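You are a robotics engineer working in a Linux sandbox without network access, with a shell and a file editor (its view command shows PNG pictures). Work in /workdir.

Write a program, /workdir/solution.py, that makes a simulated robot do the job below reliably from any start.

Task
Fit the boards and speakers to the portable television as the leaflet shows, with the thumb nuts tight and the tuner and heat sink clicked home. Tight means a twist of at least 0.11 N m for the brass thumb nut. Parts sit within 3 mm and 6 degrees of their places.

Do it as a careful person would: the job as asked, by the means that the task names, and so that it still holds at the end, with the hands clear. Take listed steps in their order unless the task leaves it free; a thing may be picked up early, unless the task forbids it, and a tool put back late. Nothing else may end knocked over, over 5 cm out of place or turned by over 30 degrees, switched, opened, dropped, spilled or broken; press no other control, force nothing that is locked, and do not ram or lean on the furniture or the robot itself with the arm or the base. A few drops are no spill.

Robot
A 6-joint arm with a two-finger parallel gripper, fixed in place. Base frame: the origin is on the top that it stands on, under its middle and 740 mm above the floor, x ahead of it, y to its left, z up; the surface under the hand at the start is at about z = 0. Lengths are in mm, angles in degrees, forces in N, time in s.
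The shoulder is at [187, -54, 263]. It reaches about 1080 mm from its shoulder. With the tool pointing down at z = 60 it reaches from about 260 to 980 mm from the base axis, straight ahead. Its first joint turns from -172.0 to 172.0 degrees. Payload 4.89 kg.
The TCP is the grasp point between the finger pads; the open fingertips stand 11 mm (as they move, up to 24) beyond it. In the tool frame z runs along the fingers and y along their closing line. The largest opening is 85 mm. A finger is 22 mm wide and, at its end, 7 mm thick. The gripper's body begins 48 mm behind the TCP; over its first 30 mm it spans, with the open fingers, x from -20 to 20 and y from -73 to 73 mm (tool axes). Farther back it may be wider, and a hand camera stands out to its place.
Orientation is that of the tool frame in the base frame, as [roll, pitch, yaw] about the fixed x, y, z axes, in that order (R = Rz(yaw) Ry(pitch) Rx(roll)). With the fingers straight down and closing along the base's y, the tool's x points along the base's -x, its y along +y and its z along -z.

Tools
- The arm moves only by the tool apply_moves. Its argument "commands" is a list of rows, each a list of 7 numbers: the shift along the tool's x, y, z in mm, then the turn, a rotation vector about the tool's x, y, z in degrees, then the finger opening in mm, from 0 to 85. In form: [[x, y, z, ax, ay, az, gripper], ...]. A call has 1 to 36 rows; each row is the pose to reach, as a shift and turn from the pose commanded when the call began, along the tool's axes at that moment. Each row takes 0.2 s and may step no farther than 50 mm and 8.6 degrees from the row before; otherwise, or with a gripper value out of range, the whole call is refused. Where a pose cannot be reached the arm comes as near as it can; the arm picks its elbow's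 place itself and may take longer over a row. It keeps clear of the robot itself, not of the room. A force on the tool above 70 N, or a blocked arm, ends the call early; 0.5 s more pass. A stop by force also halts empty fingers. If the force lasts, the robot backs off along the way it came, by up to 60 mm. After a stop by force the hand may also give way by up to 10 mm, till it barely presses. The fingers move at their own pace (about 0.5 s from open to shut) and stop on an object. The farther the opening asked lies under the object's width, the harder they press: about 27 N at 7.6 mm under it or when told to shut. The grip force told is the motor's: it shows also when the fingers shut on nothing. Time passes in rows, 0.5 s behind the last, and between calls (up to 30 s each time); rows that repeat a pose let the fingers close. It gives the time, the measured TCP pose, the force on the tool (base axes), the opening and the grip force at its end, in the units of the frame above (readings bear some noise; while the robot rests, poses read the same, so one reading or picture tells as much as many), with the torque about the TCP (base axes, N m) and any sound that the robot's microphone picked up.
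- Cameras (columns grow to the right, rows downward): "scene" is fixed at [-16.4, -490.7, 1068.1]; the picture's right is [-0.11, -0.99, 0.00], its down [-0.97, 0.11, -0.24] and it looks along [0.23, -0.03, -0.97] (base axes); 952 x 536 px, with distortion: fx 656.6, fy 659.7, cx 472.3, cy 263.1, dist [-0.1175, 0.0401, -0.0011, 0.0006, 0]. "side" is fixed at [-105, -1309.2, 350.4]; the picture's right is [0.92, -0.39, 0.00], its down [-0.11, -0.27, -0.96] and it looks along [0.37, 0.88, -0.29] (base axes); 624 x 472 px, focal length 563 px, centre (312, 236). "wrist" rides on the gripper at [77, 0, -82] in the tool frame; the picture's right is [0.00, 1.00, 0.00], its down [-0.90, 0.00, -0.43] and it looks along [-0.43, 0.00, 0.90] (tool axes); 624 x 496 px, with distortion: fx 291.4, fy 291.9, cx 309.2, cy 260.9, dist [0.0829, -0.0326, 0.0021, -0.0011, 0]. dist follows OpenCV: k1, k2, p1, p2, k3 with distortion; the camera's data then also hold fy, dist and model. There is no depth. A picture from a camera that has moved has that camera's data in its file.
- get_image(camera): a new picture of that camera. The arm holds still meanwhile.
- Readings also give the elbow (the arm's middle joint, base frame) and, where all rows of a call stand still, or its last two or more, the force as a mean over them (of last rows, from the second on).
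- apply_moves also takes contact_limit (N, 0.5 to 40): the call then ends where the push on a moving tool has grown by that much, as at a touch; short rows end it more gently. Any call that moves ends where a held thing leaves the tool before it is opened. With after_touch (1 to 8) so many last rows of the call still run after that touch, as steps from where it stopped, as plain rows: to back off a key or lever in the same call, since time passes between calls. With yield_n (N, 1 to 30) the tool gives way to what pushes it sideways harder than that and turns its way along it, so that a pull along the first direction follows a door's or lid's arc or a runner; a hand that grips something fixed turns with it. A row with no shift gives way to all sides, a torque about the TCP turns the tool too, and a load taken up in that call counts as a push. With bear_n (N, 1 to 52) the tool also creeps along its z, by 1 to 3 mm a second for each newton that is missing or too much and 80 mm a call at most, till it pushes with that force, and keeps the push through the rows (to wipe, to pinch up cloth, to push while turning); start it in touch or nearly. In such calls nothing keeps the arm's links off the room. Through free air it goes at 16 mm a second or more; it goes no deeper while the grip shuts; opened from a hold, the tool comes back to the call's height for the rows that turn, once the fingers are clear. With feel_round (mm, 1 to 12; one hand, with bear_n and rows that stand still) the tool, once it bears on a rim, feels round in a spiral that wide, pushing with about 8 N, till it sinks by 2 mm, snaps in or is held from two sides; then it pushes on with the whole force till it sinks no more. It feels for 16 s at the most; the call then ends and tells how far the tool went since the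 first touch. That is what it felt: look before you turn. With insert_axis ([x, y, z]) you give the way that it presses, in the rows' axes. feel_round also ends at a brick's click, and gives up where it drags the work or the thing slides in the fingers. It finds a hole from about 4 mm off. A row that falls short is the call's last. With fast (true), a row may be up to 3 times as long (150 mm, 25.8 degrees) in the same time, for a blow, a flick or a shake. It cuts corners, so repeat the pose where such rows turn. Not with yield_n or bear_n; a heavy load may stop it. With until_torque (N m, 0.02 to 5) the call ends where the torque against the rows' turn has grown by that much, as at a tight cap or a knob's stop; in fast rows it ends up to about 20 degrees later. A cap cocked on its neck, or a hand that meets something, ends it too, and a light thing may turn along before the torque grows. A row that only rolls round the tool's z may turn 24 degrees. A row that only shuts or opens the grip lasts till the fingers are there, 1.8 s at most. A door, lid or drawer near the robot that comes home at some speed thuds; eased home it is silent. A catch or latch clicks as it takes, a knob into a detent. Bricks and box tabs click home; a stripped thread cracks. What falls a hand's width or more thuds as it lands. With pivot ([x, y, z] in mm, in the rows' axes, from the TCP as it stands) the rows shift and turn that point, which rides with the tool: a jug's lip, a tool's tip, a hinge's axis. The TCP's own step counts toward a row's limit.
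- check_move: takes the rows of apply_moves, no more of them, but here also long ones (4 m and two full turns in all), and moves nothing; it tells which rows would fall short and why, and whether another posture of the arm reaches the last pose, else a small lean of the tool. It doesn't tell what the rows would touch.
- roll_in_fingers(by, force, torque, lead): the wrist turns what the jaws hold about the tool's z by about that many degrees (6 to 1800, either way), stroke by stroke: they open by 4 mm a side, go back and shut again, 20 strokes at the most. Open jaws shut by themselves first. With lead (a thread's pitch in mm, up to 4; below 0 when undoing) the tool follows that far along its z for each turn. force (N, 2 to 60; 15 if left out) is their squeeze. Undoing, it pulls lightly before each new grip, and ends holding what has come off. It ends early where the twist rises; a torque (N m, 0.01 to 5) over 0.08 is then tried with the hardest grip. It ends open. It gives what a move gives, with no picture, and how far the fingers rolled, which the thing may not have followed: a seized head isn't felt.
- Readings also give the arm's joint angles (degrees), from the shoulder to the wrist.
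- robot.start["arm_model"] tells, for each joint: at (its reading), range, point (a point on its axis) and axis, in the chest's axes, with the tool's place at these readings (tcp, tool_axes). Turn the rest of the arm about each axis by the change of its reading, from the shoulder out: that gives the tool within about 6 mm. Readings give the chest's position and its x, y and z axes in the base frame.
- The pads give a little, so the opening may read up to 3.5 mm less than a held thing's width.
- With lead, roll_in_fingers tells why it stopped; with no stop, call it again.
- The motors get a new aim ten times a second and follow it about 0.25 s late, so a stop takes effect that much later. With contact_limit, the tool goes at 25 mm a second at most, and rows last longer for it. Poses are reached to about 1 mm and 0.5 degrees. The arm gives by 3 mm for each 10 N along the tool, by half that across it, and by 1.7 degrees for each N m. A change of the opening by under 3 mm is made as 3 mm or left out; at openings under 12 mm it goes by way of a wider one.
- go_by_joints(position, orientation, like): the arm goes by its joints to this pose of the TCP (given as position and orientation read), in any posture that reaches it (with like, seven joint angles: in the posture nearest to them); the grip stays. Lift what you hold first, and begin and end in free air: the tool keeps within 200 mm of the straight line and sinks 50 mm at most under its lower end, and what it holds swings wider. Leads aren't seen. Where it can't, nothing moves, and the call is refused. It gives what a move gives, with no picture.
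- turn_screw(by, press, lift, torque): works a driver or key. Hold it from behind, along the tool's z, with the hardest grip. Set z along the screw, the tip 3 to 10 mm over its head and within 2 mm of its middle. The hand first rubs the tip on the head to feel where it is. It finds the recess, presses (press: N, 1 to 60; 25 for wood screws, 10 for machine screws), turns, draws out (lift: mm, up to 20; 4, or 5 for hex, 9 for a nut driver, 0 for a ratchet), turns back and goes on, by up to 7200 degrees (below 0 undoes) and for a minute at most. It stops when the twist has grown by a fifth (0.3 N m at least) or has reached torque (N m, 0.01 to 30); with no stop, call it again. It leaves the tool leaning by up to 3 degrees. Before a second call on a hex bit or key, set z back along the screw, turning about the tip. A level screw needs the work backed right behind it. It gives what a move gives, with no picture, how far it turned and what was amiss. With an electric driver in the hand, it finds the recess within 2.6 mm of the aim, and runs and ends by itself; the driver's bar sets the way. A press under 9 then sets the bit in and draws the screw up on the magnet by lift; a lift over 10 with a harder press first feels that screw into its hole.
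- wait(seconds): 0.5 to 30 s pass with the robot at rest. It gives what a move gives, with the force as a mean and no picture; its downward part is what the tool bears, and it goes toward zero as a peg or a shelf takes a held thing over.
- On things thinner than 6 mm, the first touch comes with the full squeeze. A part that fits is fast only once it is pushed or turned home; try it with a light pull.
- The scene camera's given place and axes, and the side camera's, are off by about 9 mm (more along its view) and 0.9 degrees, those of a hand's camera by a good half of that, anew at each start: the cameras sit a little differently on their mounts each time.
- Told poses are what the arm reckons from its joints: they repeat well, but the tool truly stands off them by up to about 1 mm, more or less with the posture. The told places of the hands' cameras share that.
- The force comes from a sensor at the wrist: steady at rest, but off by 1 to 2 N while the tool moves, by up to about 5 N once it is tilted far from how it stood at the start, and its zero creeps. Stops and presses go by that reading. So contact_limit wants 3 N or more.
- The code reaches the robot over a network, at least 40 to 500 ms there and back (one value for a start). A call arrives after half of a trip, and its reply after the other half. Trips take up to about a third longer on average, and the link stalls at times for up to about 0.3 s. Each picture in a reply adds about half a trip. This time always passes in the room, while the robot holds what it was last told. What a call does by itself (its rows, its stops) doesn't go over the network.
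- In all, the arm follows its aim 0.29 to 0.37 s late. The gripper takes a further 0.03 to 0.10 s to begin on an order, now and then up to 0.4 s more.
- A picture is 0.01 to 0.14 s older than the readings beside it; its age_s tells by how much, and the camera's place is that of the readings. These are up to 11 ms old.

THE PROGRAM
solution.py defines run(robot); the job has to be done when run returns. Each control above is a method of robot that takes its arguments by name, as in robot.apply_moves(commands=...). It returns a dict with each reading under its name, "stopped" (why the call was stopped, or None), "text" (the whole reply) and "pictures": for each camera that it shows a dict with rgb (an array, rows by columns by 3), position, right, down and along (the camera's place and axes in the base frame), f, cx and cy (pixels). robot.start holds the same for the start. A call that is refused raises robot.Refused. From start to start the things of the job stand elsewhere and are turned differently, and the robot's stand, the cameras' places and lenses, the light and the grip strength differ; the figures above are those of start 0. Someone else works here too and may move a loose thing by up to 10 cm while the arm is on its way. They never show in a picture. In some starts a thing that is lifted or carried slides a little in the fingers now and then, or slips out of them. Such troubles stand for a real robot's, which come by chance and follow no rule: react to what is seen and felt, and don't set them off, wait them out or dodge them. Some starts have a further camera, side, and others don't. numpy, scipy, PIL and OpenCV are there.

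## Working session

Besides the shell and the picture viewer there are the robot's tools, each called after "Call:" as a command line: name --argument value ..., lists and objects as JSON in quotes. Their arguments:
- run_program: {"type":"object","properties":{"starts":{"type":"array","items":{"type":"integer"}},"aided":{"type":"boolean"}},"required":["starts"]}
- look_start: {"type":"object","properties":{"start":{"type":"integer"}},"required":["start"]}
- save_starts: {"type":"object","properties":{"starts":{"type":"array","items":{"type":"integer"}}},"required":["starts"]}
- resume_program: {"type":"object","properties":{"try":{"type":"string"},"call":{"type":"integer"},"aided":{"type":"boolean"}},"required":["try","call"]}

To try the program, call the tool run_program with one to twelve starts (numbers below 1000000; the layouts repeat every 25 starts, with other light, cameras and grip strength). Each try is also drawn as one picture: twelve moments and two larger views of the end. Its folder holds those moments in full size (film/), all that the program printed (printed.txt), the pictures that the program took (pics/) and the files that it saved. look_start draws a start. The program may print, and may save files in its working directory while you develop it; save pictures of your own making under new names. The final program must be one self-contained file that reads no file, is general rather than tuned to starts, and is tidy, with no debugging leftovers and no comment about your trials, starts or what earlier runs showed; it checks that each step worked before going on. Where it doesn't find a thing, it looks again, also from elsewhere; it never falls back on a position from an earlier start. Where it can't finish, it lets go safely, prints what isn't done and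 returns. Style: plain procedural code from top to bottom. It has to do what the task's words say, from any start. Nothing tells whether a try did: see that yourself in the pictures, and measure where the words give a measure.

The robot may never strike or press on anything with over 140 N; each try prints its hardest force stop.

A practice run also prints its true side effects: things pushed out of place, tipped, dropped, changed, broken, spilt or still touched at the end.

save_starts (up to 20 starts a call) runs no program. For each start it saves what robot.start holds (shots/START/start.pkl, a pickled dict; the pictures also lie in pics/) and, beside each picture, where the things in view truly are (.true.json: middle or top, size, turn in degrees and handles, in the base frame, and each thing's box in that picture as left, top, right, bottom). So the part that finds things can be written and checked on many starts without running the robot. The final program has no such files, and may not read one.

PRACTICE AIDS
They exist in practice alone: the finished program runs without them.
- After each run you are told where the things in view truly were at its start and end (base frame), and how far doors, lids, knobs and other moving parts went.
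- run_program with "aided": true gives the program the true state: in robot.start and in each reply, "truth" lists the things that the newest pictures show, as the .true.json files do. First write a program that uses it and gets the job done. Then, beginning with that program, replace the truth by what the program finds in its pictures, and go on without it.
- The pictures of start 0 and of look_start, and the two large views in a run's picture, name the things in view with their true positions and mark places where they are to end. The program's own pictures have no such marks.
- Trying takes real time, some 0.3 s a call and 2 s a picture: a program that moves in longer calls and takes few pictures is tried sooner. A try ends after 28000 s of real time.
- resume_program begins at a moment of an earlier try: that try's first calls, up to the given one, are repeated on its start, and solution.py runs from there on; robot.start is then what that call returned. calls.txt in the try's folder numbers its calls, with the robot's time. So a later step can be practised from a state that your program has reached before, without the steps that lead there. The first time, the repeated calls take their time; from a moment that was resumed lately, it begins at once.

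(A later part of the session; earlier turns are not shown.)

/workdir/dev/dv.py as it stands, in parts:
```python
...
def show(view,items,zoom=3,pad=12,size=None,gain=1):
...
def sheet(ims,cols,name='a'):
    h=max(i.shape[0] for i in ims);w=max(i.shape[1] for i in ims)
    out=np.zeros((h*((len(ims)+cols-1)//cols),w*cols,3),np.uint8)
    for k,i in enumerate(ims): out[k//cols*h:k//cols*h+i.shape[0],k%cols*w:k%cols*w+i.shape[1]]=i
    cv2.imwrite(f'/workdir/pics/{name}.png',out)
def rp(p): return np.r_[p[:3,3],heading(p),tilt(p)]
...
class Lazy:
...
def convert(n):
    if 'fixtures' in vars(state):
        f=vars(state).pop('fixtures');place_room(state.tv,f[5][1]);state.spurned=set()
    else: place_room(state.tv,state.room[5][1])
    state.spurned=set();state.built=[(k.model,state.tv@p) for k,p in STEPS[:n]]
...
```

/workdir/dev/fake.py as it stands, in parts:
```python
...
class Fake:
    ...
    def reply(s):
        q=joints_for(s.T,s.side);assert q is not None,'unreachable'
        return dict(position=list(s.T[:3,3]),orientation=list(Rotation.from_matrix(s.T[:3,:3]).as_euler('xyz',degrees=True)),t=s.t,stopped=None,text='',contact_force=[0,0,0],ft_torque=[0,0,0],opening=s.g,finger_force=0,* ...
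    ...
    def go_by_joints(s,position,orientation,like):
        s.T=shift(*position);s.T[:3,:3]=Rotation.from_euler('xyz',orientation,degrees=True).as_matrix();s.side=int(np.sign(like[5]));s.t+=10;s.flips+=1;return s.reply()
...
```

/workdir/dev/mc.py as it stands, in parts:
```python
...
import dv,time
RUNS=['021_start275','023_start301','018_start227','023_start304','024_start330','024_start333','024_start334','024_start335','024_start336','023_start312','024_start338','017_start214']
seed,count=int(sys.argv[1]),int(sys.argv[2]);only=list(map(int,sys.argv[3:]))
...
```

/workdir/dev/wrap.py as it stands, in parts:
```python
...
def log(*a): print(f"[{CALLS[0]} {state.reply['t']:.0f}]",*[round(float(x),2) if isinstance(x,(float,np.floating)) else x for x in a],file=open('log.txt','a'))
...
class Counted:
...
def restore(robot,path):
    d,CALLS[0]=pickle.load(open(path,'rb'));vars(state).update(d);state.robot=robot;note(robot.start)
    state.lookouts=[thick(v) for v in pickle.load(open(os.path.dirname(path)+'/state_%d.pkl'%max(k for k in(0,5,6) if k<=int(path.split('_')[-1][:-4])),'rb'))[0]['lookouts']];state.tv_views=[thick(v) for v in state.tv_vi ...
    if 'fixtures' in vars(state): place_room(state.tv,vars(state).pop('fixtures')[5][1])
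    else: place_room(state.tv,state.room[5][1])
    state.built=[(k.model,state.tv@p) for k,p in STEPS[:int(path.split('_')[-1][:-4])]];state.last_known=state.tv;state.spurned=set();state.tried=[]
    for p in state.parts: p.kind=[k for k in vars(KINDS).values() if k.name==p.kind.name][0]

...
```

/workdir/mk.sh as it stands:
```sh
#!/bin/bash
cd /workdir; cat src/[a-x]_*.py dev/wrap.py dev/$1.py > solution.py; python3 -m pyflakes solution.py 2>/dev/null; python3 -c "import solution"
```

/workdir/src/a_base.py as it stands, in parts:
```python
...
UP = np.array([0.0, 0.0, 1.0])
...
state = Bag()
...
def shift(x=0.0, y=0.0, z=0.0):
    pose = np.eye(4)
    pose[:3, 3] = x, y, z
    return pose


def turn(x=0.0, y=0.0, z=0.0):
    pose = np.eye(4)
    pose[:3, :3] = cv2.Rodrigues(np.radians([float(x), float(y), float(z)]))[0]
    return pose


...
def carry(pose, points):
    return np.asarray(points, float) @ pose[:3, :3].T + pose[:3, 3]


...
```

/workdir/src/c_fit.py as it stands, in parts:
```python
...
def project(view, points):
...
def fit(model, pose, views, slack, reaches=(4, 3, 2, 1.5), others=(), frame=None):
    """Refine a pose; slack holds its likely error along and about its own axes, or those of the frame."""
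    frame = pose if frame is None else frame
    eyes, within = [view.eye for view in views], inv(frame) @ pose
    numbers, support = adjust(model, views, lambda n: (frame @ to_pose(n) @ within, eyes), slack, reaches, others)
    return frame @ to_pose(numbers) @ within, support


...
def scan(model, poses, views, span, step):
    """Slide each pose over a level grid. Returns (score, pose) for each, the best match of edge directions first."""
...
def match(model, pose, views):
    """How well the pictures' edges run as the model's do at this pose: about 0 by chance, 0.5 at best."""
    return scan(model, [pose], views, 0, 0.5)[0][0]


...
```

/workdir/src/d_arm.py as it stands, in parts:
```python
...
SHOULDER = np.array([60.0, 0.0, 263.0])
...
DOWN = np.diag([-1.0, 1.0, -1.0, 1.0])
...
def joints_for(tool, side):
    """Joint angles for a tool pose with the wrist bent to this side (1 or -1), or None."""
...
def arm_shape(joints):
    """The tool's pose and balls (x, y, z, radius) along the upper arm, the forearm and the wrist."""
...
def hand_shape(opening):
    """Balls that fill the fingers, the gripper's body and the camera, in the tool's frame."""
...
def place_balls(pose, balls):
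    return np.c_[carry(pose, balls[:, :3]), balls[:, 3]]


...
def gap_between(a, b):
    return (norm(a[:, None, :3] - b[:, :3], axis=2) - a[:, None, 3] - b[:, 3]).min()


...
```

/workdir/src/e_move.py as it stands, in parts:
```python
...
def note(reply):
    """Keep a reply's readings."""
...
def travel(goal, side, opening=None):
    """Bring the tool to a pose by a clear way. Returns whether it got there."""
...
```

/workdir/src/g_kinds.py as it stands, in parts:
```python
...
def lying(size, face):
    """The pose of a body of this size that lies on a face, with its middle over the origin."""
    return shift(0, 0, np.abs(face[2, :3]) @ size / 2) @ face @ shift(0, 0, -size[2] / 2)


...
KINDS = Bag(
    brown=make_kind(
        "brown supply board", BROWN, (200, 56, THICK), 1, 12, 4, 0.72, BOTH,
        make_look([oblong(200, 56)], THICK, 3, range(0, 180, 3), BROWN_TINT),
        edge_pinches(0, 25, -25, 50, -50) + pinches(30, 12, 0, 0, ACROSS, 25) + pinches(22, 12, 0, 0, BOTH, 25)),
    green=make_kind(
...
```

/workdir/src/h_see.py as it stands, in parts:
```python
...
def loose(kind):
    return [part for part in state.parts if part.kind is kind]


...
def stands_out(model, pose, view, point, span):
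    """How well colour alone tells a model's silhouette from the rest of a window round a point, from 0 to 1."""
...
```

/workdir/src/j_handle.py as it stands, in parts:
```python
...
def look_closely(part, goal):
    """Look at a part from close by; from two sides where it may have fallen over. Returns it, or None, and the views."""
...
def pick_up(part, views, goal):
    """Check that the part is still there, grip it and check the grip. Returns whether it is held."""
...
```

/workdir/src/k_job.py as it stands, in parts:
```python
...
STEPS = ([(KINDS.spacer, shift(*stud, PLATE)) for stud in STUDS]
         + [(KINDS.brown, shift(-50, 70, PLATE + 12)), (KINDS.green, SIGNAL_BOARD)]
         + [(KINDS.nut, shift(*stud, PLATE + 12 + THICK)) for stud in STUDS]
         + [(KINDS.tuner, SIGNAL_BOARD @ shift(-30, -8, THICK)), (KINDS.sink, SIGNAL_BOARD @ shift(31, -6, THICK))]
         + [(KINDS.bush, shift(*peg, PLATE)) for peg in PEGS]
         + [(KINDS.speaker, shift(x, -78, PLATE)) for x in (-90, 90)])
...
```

```bash
cd /workdir/dev && cat > z7.py <<'E'
from dv import *
for x,y,h in ((197,-376.3,-150.1),(366.4,-256.9,-119.8),(366.2,-256.9,-143.2),(196.8,-375.7,-172.9)):
    here=shift(x,y,240)@turn(z=h+180)@DOWN
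    print(rp(here),joints_for(here,1),joints_for(here@turn(z=180),-1))
for roll in range(-150,151,30):
    a=np.array([-79.6,-7.9,128.9,120.9,90,roll]);b=np.array([-79.7,18.1,100.1,-61.9,-89.9,roll])
    res=[]
    for s in np.linspace(0,1,21):
        j=a+s*(b-a);tool,upper,fore,wrist=arm_shape(j);hand=place_balls(tool,hand_shape(30))
        res.append((gap_between(hand,np.r_[upper,fore]),*tool[:3,3]))
    res=np.array(res);print(roll,res[:,0].min().round(),res[:,3].min().round(),res[:,3].max().round(),norm(res[:,1:]-res[0,1:],axis=1).max().round())
E
python3 z7.py; cd ..; for f in runs/02[0-4]*/; do n=$(grep -c go_by $f/calls.txt); [ $n -gt 0 ] && echo $f $n $(tail -1 $f/calls.txt) / $(tail -1 $f/log.txt | cut -c1-12); done
```

```text
[ 197.  -376.3  240.  -150.1  180. ] [ -89.47   -7.9   128.91  121.01   90.   -119.37] [ -89.47   18.09  100.07  -61.84  -90.   -119.37]
[ 366.4 -256.9  240.  -119.8  180. ] [ -59.48   -8.    128.99  121.     90.   -119.68] [ -59.48   18.01  100.18  -61.81  -90.   -119.68]
[ 366.2 -256.9  240.  -143.2  180. ] [-59.51  -8.02 129.01 120.99  90.   -96.31] [-59.51  17.99 100.21 -61.8  -90.   -96.31]
[ 196.8 -375.7  240.  -172.9  180. ] [-89.5   -8.   128.99 120.99  90.   -96.6 ] [-89.5   18.01 100.18 -61.81 -90.   -96.6 ]
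-150 104.0 232.0 393.0 286.0
-120 104.0 232.0 393.0 286.0
-90 104.0 232.0 393.0 286.0
-60 97.0 232.0 393.0 286.0
-30 102.0 232.0 393.0 286.0
0 104.0 232.0 393.0 286.0
30 102.0 232.0 393.0 286.0
60 98.0 232.0 393.0 286.0
90 104.0 232.0 393.0 286.0
120 104.0 232.0 393.0 286.0
150 104.0 232.0 393.0 286.0
runs/020_start256/ 1 332 460.4 s get_image / [326 455] LA
runs/020_start267/ 2 303 444.6 s get_image / [303 444] LA
runs/021_start275/ 6 675 1764.2 s get_image / [672 1762] s
runs/021_start281/ 4 731 2139.3 s get_image / [728 2117] s
runs/023_start304/ 2 573 1556.3 s get_image / [570 1554] s
runs/023_start305/ 15 675 1887.3 s get_image / [675 1887] s
runs/024_start330/ 4 627 2045.9 s get_image / [624 2042] s
runs/024_start333/ 2 555 1664.1 s get_image / [552 1661] s
runs/024_start338/ 2 479 1430.9 s get_image / [479 1431] N
```

```bash
cd /workdir && cat > dev/m10.py <<'E'
def flip(roll,pan,r=400,z=240):
    spot=shift(*SHOULDER[:2])@turn(z=pan)@shift(r,0,z)@DOWN
    here=spot@turn(z=roll-joints_for(spot@turn(z=1),state.side)[5]+1)
    if not travel(here,state.side): log('no way',roll);return
    there=here@turn(z=180);angles=Rotation.from_matrix(there[:3,:3]).as_euler('xyz',degrees=True);like=np.insert(joints_for(there,-state.side),2,0)
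    try: note(state.robot.go_by_joints(position=there[:3,3].tolist(),orientation=angles.tolist(),like=like.tolist()));state.aim=state.tool;log('ok',roll,pan,r,z,state.joints,state.reply['opening'])
    except state.robot.Refused: pass
def run(robot):
    robot=Counted(robot);restore(robot,'/workdir/runs/024_start335/state_10.pkl');state.aim=state.tool
    try:
        for roll in (-120,0): flip(roll,-70)
        goal=state.tv@STEPS[10][1];part,views=look_closely(loose(KINDS.tuner)[0],goal);pick_up(part,views,goal)
        for roll in (-120,-60,0,60,120): flip(roll,-70)
    except Exception:
        import traceback;t=traceback.format_exc();log(t);print('CRASH',t.splitlines()[-1])
E
./mk.sh m10
```

```text
(no output)
```

Call:
resume_program --try "024_start335" --call 323

```text
start 335: the program ran to its end; ended at 1247 s after 32 calls; force stops 0; side effects: bp tuner is still touched; picture: runs/026_start335/film.png
truly, at the start (base frame, mm): white spacer middle [242.0, -815.0, 6.0], turned 139.0 degrees; blue bush middle [238.0, -746.0, 5.0], turned 82.0 degrees; white spacer middle [79.0, -616.0, 6.0], turned 138.0 degrees; blue bush middle [256.0, -689.0, 5.0], turned -180.0 degrees; white spacer middle [146.0, -840.0, 6.0], turned -138.0 degrees; blue bush middle [170.0, -745.0, 5.0], turned 167.0 degrees; white spacer middle [171.0, -664.0, 6.0], turned -71.0 degrees; blue bush middle [146.0, -565.0, 5.0], turned -52.0 degrees; slim speaker middle [465.0, -114.0, 12.0], turned -62.0 degrees; slim speaker middle [491.0, -719.0, 12.0], turned 144.0 degrees; brown supply board middle [282.0, -180.0, 28.0], turned 0.0 degrees; green signal board middle [307.0, 5.0, 10.0], turned -112.0 degrees; brass thumb nut middle [461.0, -531.0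, 7.0], turned -176.0 degrees; brass thumb nut middle [304.0, -716.0, 7.0], turned 144.0 degrees; brass thumb nut middle [309.0, -868.0, 7.0], turned -48.0 degrees; brass thumb nut middle [360.0, -825.0, 7.0], turned 147.0 degrees
truly, at the end (base frame, mm): white spacer middle [315.0, -402.0, 40.0], turned -147.0 degrees; blue bush middle [238.0, -746.0, 5.0], turned 82.0 degrees; blue bush middle [256.0, -689.0, 5.0], turned -180.0 degrees; blue bush middle [170.0, -745.0, 5.0], turned 167.0 degrees; white spacer middle [387.0, -302.0, 40.0], turned -40.0 degrees; blue bush middle [146.0, -565.0, 5.0], turned -52.0 degrees; slim speaker middle [465.0, -114.0, 12.0], turned -62.0 degrees; slim speaker middle [491.0, -719.0, 12.0], turned 144.0 degrees; brown supply board middle [387.0, -390.0, 58.0], turned -90.0 degrees; green signal board middle [315.0, -489.0, 53.0], turned -90.0 degrees; brass thumb nut middle [387.0, -302.0, 54.0], turned 176.0 degrees; brass thumb nut middle [387.0, -478.0, 54.0], turned 164.0 degrees; brass thumb nut middle [315.0, -578.0, 54.0], turned -105.0 degrees; brass thumb nut middle [315.0, -402.0, 54.0], turned 72.0 degrees; silver tuner middle [187.0, -376.0, 217.0], turned -29.0 degrees; black heat sink middle [346.0, -774.0, 10.0], turned -66.0 degrees
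```

```bash
cd /workdir; cut -c1-520 runs/026_start335/log.txt
```

```text
[326 1201] ok -120 -70 400 240 [ -89.6   18.1  100.1  -61.9  -90.  -120.1] 28.8
[329 1210] ok 0 -70 400 240 [-89.6  -7.9 128.9 120.8  90.    0. ] 28.8
[334 1220] look tuner [ 308.71 -661.92   -0.     90.33    0.  ] 0.65 grip 15.0 24 cost 40.68 1
[335 1220] hover [ 309.39 -661.72   -0.     90.29    0.  ] 0.67
[337 1224] creep [ 0.2   0.22 -0.09] [-0.8, 0.6, 0.4]  None
[339 1225] grip 23.9 28.8 [-0.6, 1.0, -0.3] [ 0.41 -0.55  0.    0.    0.    0.82] 0.54
[340 1226] creep [0.2  0.22 0.31] [-0.7, 0.5, -0.5]  None
[342 1235] REFUSED go_by_joints it found no way there; nothing moved {'position': [196.80805733026753, -375.8770483143633, 240.0], 'orientation': [180.0, 0.0, 30.503455989749582], 'like': [-89.49654401025042, 18.02892012591372, 0.0, 100.15329876133562, -61.81778111275064, -90.0, -119.99999999999999]} [ -89.4   -7.9  128.7  120.7   90.1 -119.9]
[344 1238] REFUSED go_by_joints it found no way there; nothing moved {'position': [196.80805733026753, -375.8770483143633, 240.0], 'orientation': [180.0, 0.0, -29.496544010250428], 'like': [-89.49654401025042, 18.02892012591372, 0.0, 100.15329876133562, -61.81778111275064, -90.0, -59.99999999999999]} [-89.6  -8.  128.9 120.8  90.  -60.3]
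[346 1240] REFUSED go_by_joints it found no way there; nothing moved {'position': [196.80805733026753, -375.8770483143633, 240.0], 'orientation': [-179.99999999999997, 0.0, -89.49654401025042], 'like': [-89.49654401025042, 18.02892012591372, 0.0, 100.15329876133562, -61.81778111275064, -90.0, -1.2921003393445538e-15]} [-89.5  -8.  128.9 120.8  90.    0. ]
[348 1244] REFUSED go_by_joints it found no way there; nothing moved {'position': [196.80805733026753, -375.8770483143633, 240.0], 'orientation': [-180.0, 0.0, -149.49654401025043], 'like': [-89.49654401025042, 18.02892012591372, 0.0, 100.15329876133562, -61.81778111275064, -90.0, 59.99999999999999]} [-89.5  -8.  128.8 120.7  90.   60.1]
[350 1246] REFUSED go_by_joints it found no way there; nothing moved {'position': [196.80805733026753, -375.8770483143633, 240.0], 'orientation': [180.0, 0.0, 150.5034559897496], 'like': [-89.49654401025042, 18.02892012591372, 0.0, 100.15329876133562, -61.81778111275064, -90.0, 120.00000000000001]} [-89.4  -8.  129.  121.   90.1 120. ]
```

```bash
cd /workdir/dev && awk '/^\[22[2-9]|^\[2[3-9][0-9]|^\[30[0-2]/' ../runs/024_start336/log.txt | grep -v search | cut -c1-210; cat > z8.py <<'E'
from dv import *
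L=Lazy('024_start336');convert(6)
ims=[]
def crop(v,p,r=45,size=300,gain=1.2):
    q=project(v,np.array(p,float));M=np.array([[size/2/r,0,size/2-q[0]*size/2/r],[0,size/2/r,size/2-q[1]*size/2/r]])
    im=cv2.warpAffine(np.clip(255*(v.rgb[:,:,::-1]/255)**(1/gain),0,255).astype(np.uint8),M,(size,size),flags=cv2.INTER_CUBIC);cv2.putText(im,str(v.call),(4,16),0,.6,(0,0,255),2);return im
for lo,hi,p in ((232,246,(450,-402,42)),(256,268,(754,-407,55)),(274,300,(729,-468,10))):
    ims+=[crop(L[c],p) for c in L.F if lo<c<=hi]
L=Lazy('024_start335')
for lo,hi,p in ((421,428,(138,-393,8)),(620,628,(78,-523,8))):
    ims+=[crop(L[c],p) for c in L.F if lo<c<=hi]
sheet(ims,6)
E
python3 z8.py
```

```text
[222 456]   ! apply_moves stopped in row 12: the held thing left the tool; the commanded pose is now the measured one None  [ 472. -386.  123.]
[222 459] CARRY FAILED 23 stopped in row 12: the held thing left the tool; the commanded pose is now the measured one 10.1 [ 471.9  -386.5   123.3    10.3   179.64]
[222 459] SLIP [ 471.9  -386.5   123.3    10.3   179.64]
[237 495] stray brass thumb nut [(45, 0.26), (43, 0.26), (45, 0.25), (1, 0.25), (174, 0.25), (134, 0.23), (134, 0.21)] [ 445.79 -401.67   35.36   45.01   44.76] 0.55
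[239 509] look brass thumb nut [ 445.79 -401.67   35.36   45.01   44.76] 0.55 grip 20.5 19.4 cost 26.2 1
[240 509] hover [ 446.04 -401.61   35.44   45.03   44.44] 0.51
[242 513] creep [0.6  0.08 0.03] [-0.6, -0.1, 1.3]  None
[244 515] grip 20.3 24.6 [-0.1, -0.4, 1.3] [ 0.23 -0.33  0.04  0.01  0.08  0.  ] 0.54
[245 517] creep [ 0.4   0.18 -0.07] [0.2, -0.8, 0.6]  None
[248 524] hand [ 0.05 -0.01  0.09  0.05  0.    0.  ] 0.09  20.3
[248 524] tv [ 0.01 -0.6  -0.2  -0.01  0.   -0.01] 0.73
[250 528] creep [ 0.34 -0.31 14.75] [-0.6, -1.7, -0.8] stopped in row 5: the force on None
[251 530] creep [-0.26 -0.71 10.75] [-1.6, -2.1, 1.0] stopped in row 7: the force on None
[251 530] SLIP [ 740.2 -389.7   86.9 -165.2  146.5]
[261 554] stray brass thumb nut [(179, 0.43), (2, 0.43), (174, 0.3), (140, 0.29), (46, 0.29), (2, 0.27), (41, 0.27)] [ 754.63 -407.58   61.79  180.    178.68] 0.66
[263 572] look brass thumb nut [ 754.79 -407.53   61.6   180.    180.  ] 0.66 grip 90.5 19.4 cost 287.63 1
[264 572] hover [ 754.7  -407.48   61.46    0.    179.86] 0.79
[266 576] creep [-0.07  0.59  0.42] [1.5, -1.5, 2.4]  None
[268 578] grip 10.8 0.0 [1.1, -1.7, 2.3] [ 0.   -0.02  0.01 -0.    0.01 -0.  ] 0.14
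[268 578] MISSED
[279 603] stray brass thumb nut [(89, 0.35), (138, 0.21), (175, 0.21), (175, 0.21), (134, 0.2), (3, 0.2), (134, 0.19)] [ 729.22 -467.92   10.28   -0.56   88.91] 0.69
[281 619] look brass thumb nut [ 729.22 -467.92    9.7    -0.56   90.  ] 0.69 grip 71.76 14.0 cost 256.73 1
[282 619] hover [ 728.88 -468.2     9.84   -1.21   89.91] 0.74
[284 624] creep [ 0.   -0.1   3.05] [-0.3, 0.0, 1.0] stopped in row 7: the force on None
[284 624] MISSED
[295 647] stray brass thumb nut [(90, 0.33), (137, 0.2), (137, 0.2), (177, 0.18), (1, 0.18), (45, 0.17), (175, 0.17)] [ 728.63 -468.87   10.16   -0.03   89.85] 0.71
[297 660] look brass thumb nut [ 728.63 -468.87    9.7    -0.03   90.  ] 0.71 grip 71.76 14.0 cost 259.38 1
[298 660] hover [ 728.78 -469.05    9.77  179.56   89.92] 0.77
[300 664] creep [0.4  0.31 3.35] [-0.3, -0.1, 0.9] stopped in row 7: the force on None
[300 664] MISSED
```

View /workdir/pics/a.png

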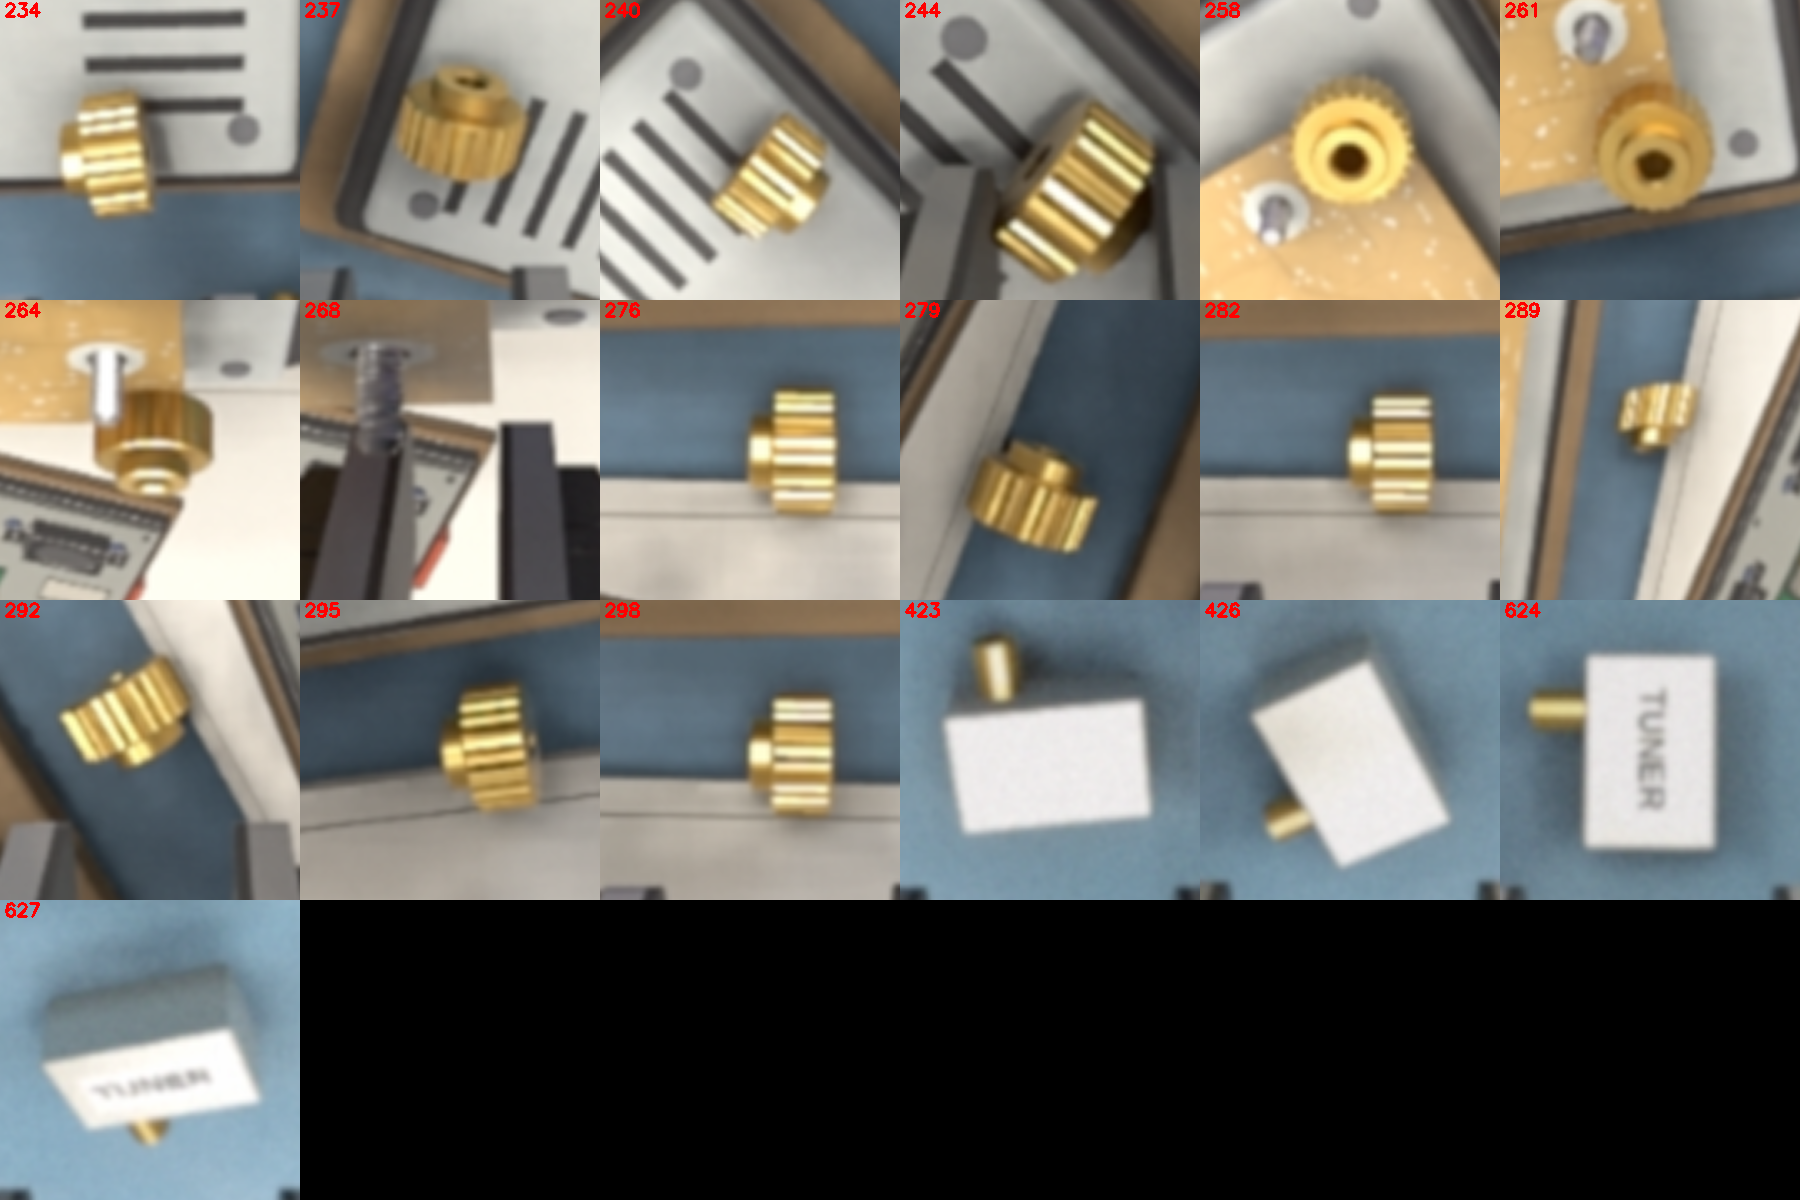

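```bash
cd /workdir/dev && cat x7.py; echo ------; cat x8.py; grep -h LANDED ../runs/020*/log.txt | cut -c1-120
```

```text
from dv import *
log=lambda *a:None
K={k.name:k for k in vars(KINDS).values()}
def stands_out(model,pose,views,point,span):
    ticks=np.linspace(-span,span,60);out=[]
    for view in views:
        eye=view.eye[:3,3];pts=point+np.array([(x,y,span*1.5) for x in ticks for y in ticks])@view.eye[:3,:3].T*[1,1,1]
        c=point+(point-eye)/norm(point-eye)*span*1.5;pts=c+np.array([(x,y,0) for x in ticks for y in ticks])@view.eye[:3,:3].T
        pts=pts[shown(view,pts)]
        inside=hidden(pts,eye,model,pose)*1.;col=sample(view.log,project(view,pts)[None])[0];col=col-col.mean(0)
        F=np.c_[col,col.mean(1)**2,np.ones(len(col))]
        out.append(1-np.var(inside-F@np.linalg.lstsq(F,inside,rcond=None)[0])/(np.var(inside)+1e-9) if inside.any() else 0)
    return np.mean(out)
_b=best_of;LAST=[]
def best_of(f):
    f=list(f);LAST[:]=f;return _b(f)
import dv;dv.best_of=best_of;dv.log=log
def case(tag,kind,views,pt,eye,tl,at):
    part=Bag(kind=kind,pose=shift(*pt-kind.size*UP/2),eye=eye,trouble=0);settle_stray(part,views);rows=[]
    c=middle(_b(LAST)[0])
    for p,m in LAST:
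        t=tilt(p.pose);e=min(abs(t-tl),abs(180-t-tl) if kind.ring and kind is not KINDS.nut else 999)
        rows.append((m,p.support,stands_out(kind.model,p.pose,views,c,kind.radius*1.3+10),t,e<15 and (at is None or norm(middle(p)[:2]-at[:2])<4)))
    OUT.append((tag,kind.name,tl,np.array(rows,float)));pickle.dump(OUT,open('/tmp/cands.pkl','wb'))
OUT=[]
for run,n,k,calls,pt,tl in (('023_start305',7,'nut',(266,269),(343,-624,9),90),('021_start275',6,'nut',(296,299),(326,-507,41),180),('021_start281',16,'speaker',(657,660),(476,-2,12),90),('021_start281',3,'spacer',(147,150),(314,-527,40),0),('021_start281',11,'sink',(424,427),(330,-647,9),0),('023_start301',10,'tuner',(338,341),(676,-271,8),0),
  ('021_start275',6,'nut',(222,225),(192,-180,11),-99),('021_start275',6,'nut',(261,264),(350,-585,41),-99),('021_start275',6,'nut',(243,246),(246,-476,54),-99),('021_start281',11,'sink',(395,398),(117,26,80),-99),('021_start281',16,'speaker',(567,570),(231,-150,16),-99),('023_start305',7,'nut',(538,541),(311,-611,7),-99)):
    L=Lazy(run);convert(n);cs=[c for c in L.F if calls[0]-2<=c<=calls[1]][-2:];pt=np.array(pt,float)
    case(run[-3:],getattr(KINDS,k),[L[c] for c in cs],pt,pt+100*UP,tl,None)
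E=pickle.load(open('/tmp/events.pkl','rb'))
for n,e in enumerate(E):
    kind=K[e['kind']];state.tv=e['fixtures'][2][1];place_room(state.tv,e['fixtures'][5][1]);state.built=e['fixtures'][7:];state.white=e['white'];state.parts=[]
    eye=e['views'][0].eye[:3,3];pt=e['at']+[.1*kind.radius+2,-2,0];pt=along_sight(eye,pt,ground_under(eye,pt)+kind.size[2]/2)
    case(n,kind,e['views'][1:],pt,eye,e['tl'],e['at'])
------
import pickle,numpy as np
for tag,k,tl,r in pickle.load(open('/tmp/cands.pkl','rb')):
    m,s,o,t,ok=r.T;ok=ok>0;line=f'{tag:>4} {k.split()[-1]:8}{tl:4}'
    for name,v in (('m',m),('s',s),('o',o),('m*o',m*o),('mso',(m*s*o)**(1/3))):
        line+=f' | {name} {v[ok].max() if ok.any() else 0:.2f}/{v[~ok].max() if (~ok).any() else 0:.2f}'
    print(line)
[48 84] LANDED ?
[62 105] LANDED ?
[76 124] LANDED slim speaker fast [412.0, -192.0, 12.0] tilt 0 roll 29
[90 145] LANDED slim speaker slow [237.0, -580.0, 46.0] tilt 0 roll 68
[111 170] LANDED brass thumb nut fast [262.0, -791.0, 9.0] tilt 90 roll 235
[143 218] LANDED brass thumb nut fast [399.0, -679.0, 7.0] tilt 0 roll 126
[157 238] LANDED brass thumb nut slow [316.0, -506.0, 41.0] tilt 0 roll 53
[177 263] LANDED blue bush fast [124.0, -818.0, 5.0] tilt 0 roll 57
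[191 283] LANDED blue bush slow [170.0, -395.0, 39.0] tilt 0 roll 52
[211 307] LANDED blue bush fast [111.0, -545.0, 7.0] tilt 90 roll 45
[231 332] LANDED blue bush slow [68.0, -746.0, 5.0] tilt 0 roll 33
[245 349] LANDED white spacer fast [231.0, -700.0, 6.0] tilt 0 roll 77
[259 369] LANDED white spacer slow [274.0, -548.0, 40.0] tilt 180 roll 46
[279 394] LANDED white spacer fast [285.0, -676.0, 6.0] tilt 90 roll 54
[299 420] LANDED white spacer slow [119.0, -620.0, 6.0] tilt 0 roll 47
[313 444] LANDED green signal board fast [253.0, -91.0, 23.0] tilt 0 roll 29
[48 80] LANDED ?
[62 98] LANDED ?
[77 122] LANDED slim speaker fast [425.0, 13.0, 16.0] tilt 6 roll 58
[91 144] LANDED slim speaker slow [342.0, -611.0, 17.0] tilt 90 roll 65
[111 169] LANDED brass thumb nut fast [472.0, -513.0, 12.0] tilt 144 roll 100
[132 196] LANDED brass thumb nut slow [479.0, -625.0, 7.0] tilt 0 roll 37
[146 215] LANDED brass thumb nut fast [456.0, -490.0, 9.0] tilt 90 roll 23
[166 246] LANDED brass thumb nut slow [387.0, -732.0, 7.0] tilt 0 roll 34
[180 263] LANDED blue bush fast [390.0, -578.0, 19.0] tilt 49 roll 170
[200 289] LANDED blue bush slow [213.0, -650.0, 5.0] tilt 0 roll 42
[214 307] LANDED blue bush fast [176.0, -513.0, 5.0] tilt 180 roll 146
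[234 330] LANDED blue bush slow [137.0, -556.0, 5.0] tilt 0 roll 41
[248 348] LANDED white spacer fast [301.0, -766.0, 6.0] tilt 0 roll 8
[262 366] LANDED white spacer slow [279.0, -634.0, 6.0] tilt 90 roll 54
[282 390] LANDED white spacer fast [337.0, -454.0, 40.0] tilt 90 roll 95
[302 416] LANDED white spacer slow [284.0, -455.0, 40.0] tilt 0 roll 30
[326 455] LANDED green signal board fast [337.0, -280.0, 41.0] tilt 0 roll 66
[48 94] LANDED ?
[62 115] LANDED ?
[77 143] LANDED slim speaker fast [994.0, -451.0, 12.0] tilt 0 roll 64
[91 168] LANDED slim speaker slow [682.0, -351.0, 46.0] tilt 0 roll 7
[111 199] LANDED brass thumb nut fast [481.0, -429.0, 7.0] tilt 0 roll 77
[125 220] LANDED brass thumb nut slow [412.0, -390.0, 7.0] tilt 0 roll 34
[139 240] LANDED brass thumb nut slow [442.0, -497.0, 7.0] tilt 0 roll 20
[153 262] LANDED blue bush fast [643.0, -134.0, 5.0] tilt 0 roll 79
[167 281] LANDED blue bush slow [608.0, -65.0, 5.0] tilt 0 roll 44
[181 301] LANDED blue bush fast [597.0, -86.0, 5.0] tilt 0 roll 173
[195 326] LANDED blue bush slow [495.0, -358.0, 5.0] tilt 0 roll 35
[209 348] LANDED white spacer fast [709.0, -222.0, 40.0] tilt 0 roll 73
[229 378] LANDED white spacer slow [720.0, -269.0, 40.0] tilt 0 roll 37
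[260 429] LANDED white spacer slow [658.0, -227.0, 40.0] tilt 0 roll 30
[46 84] LANDED ?
[63 112] LANDED ?
[77 133] LANDED slim speaker fast [403.0, -181.0, 17.0] tilt 90 roll 139
[100 166] LANDED slim speaker slow [257.0, -649.0, 24.0] tilt 90 roll 5
[130 208] LANDED brass thumb nut slow [359.0, -405.0, 41.0] tilt 0 roll 46
[150 232] LANDED brass thumb nut fast [397.0, -546.0, 19.0] tilt 0 roll 63
[167 258] LANDED blue bush fast [202.0, -506.0, 39.0] tilt 0 roll 80
[187 284] LANDED blue bush slow [183.0, -683.0, 5.0] tilt 0 roll 35
[201 303] LANDED blue bush fast [165.0, -648.0, 5.0] tilt 180 roll 64
[221 329] LANDED blue bush slow [95.0, -626.0, 5.0] tilt 0 roll 32
[235 348] LANDED white spacer fast [297.0, -417.0, 40.0] tilt 0 roll 89
[255 373] LANDED white spacer slow [182.0, -817.0, 6.0] tilt 0 roll 37
[269 392] LANDED white spacer fast [290.0, -631.0, 6.0] tilt 0 roll 85
[283 416] LANDED white spacer slow [248.0, -448.0, 40.0] tilt 90 roll 55
[303 444] LANDED green signal board fast [281.0, -39.0, 23.0] tilt 6 roll 1
```

```bash
cd /workdir/dev && cat > z9.py <<'E'
from dv import *
import dv
L=Lazy('024_start336');convert(6);kind=KINDS.nut
a,b,c=L[234],L[237],L[240]
ims=[]
for vs in ([a],[b],[c],[a,b]):
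    g=[shift(450,-402,34)@turn(z=y)@lying(kind.size,turn(y=90)) for y in range(0,360,10)]
    res=[]
    for s,p in scan(kind.plain,g,vs,14,1)[:4]:
        p,sup=fit(kind.plain,p,vs,[2,2,.5,2,2,0],(3,2,1.5));res.append((match(kind.plain,p,vs),p,sup))
    m,p,sup=max(res,key=lambda r:r[0]);print(m,sup,carry(p,7*UP),p[:3,2],[round(stands_out(kind.model,p,v,carry(p,7*UP),23),2) for v in vs])
    ims+=[show(v,[(kind.model,p)],size=260) for v in vs]
sheet(ims,5)
E
python3 z9.py; grep "^\[231" ../runs/024_start336/log.txt | cut -c1-900
```

```text
0.2519334741999621 0.42249059752946877 [ 454.92 -410.48   43.58] [ 0.98  0.17 -0.01] [np.float64(0.13)]
0.3192005342898164 0.6526064562209474 [ 450.05 -394.03   43.69] [ 0.18 -0.98  0.  ] [np.float64(0.88)]
0.2935857451646852 0.4353256625619613 [ 446.92 -412.75   43.61] [-1.    0.01  0.  ] [np.float64(0.2)]
0.30194011053505265 0.6516191147336693 [ 449.91 -394.28   43.31] [ 0.15 -0.99  0.  ] [np.float64(0.78), np.float64(0.89)]
[231 479] search brass thumb nut 3 4 209 [(0.16, [204.0, -750.0, 7.0]), (0.15, [382.0, -750.0, 7.0]), (0.16, [322.0, -741.0, 7.0]), (0.16, [266.0, -738.0, 7.0]), (0.16, [442.0, -708.0, 7.0]), (0.18, [283.0, -700.0, 7.0]), (0.19, [434.0, -671.0, 7.0]), (0.2, [271.0, -662.0, 7.0]), (0.24, [417.0, -582.0, 7.0]), (0.2, [455.0, -582.0, 7.0]), (0.11, [507.0, -579.0, 7.0]), (0.22, [324.0, -576.0, 7.0]), (0.12, [639.0, -555.0, 7.0]), (0.29, [357.0, -548.0, 7.0]), (0.18, [541.0, -544.0, 7.0]), (0.15, [606.0, -539.0, 7.0]), (0.89, [449.0, -399.0, 41.0]), (0.33, [491.0, -222.0, 41.0]), (0.31, [555.0, -222.0, 41.0]), (0.27, [523.0, -219.0, 41.0]), (0.27, [595.0, -219.0, 41.0]), (0.2, [624.0, -218.0, 41.0]), (0.19, [657.0, -218.0, 41.0]), (0.16, [692.0, -218.0, 41.0])]
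```

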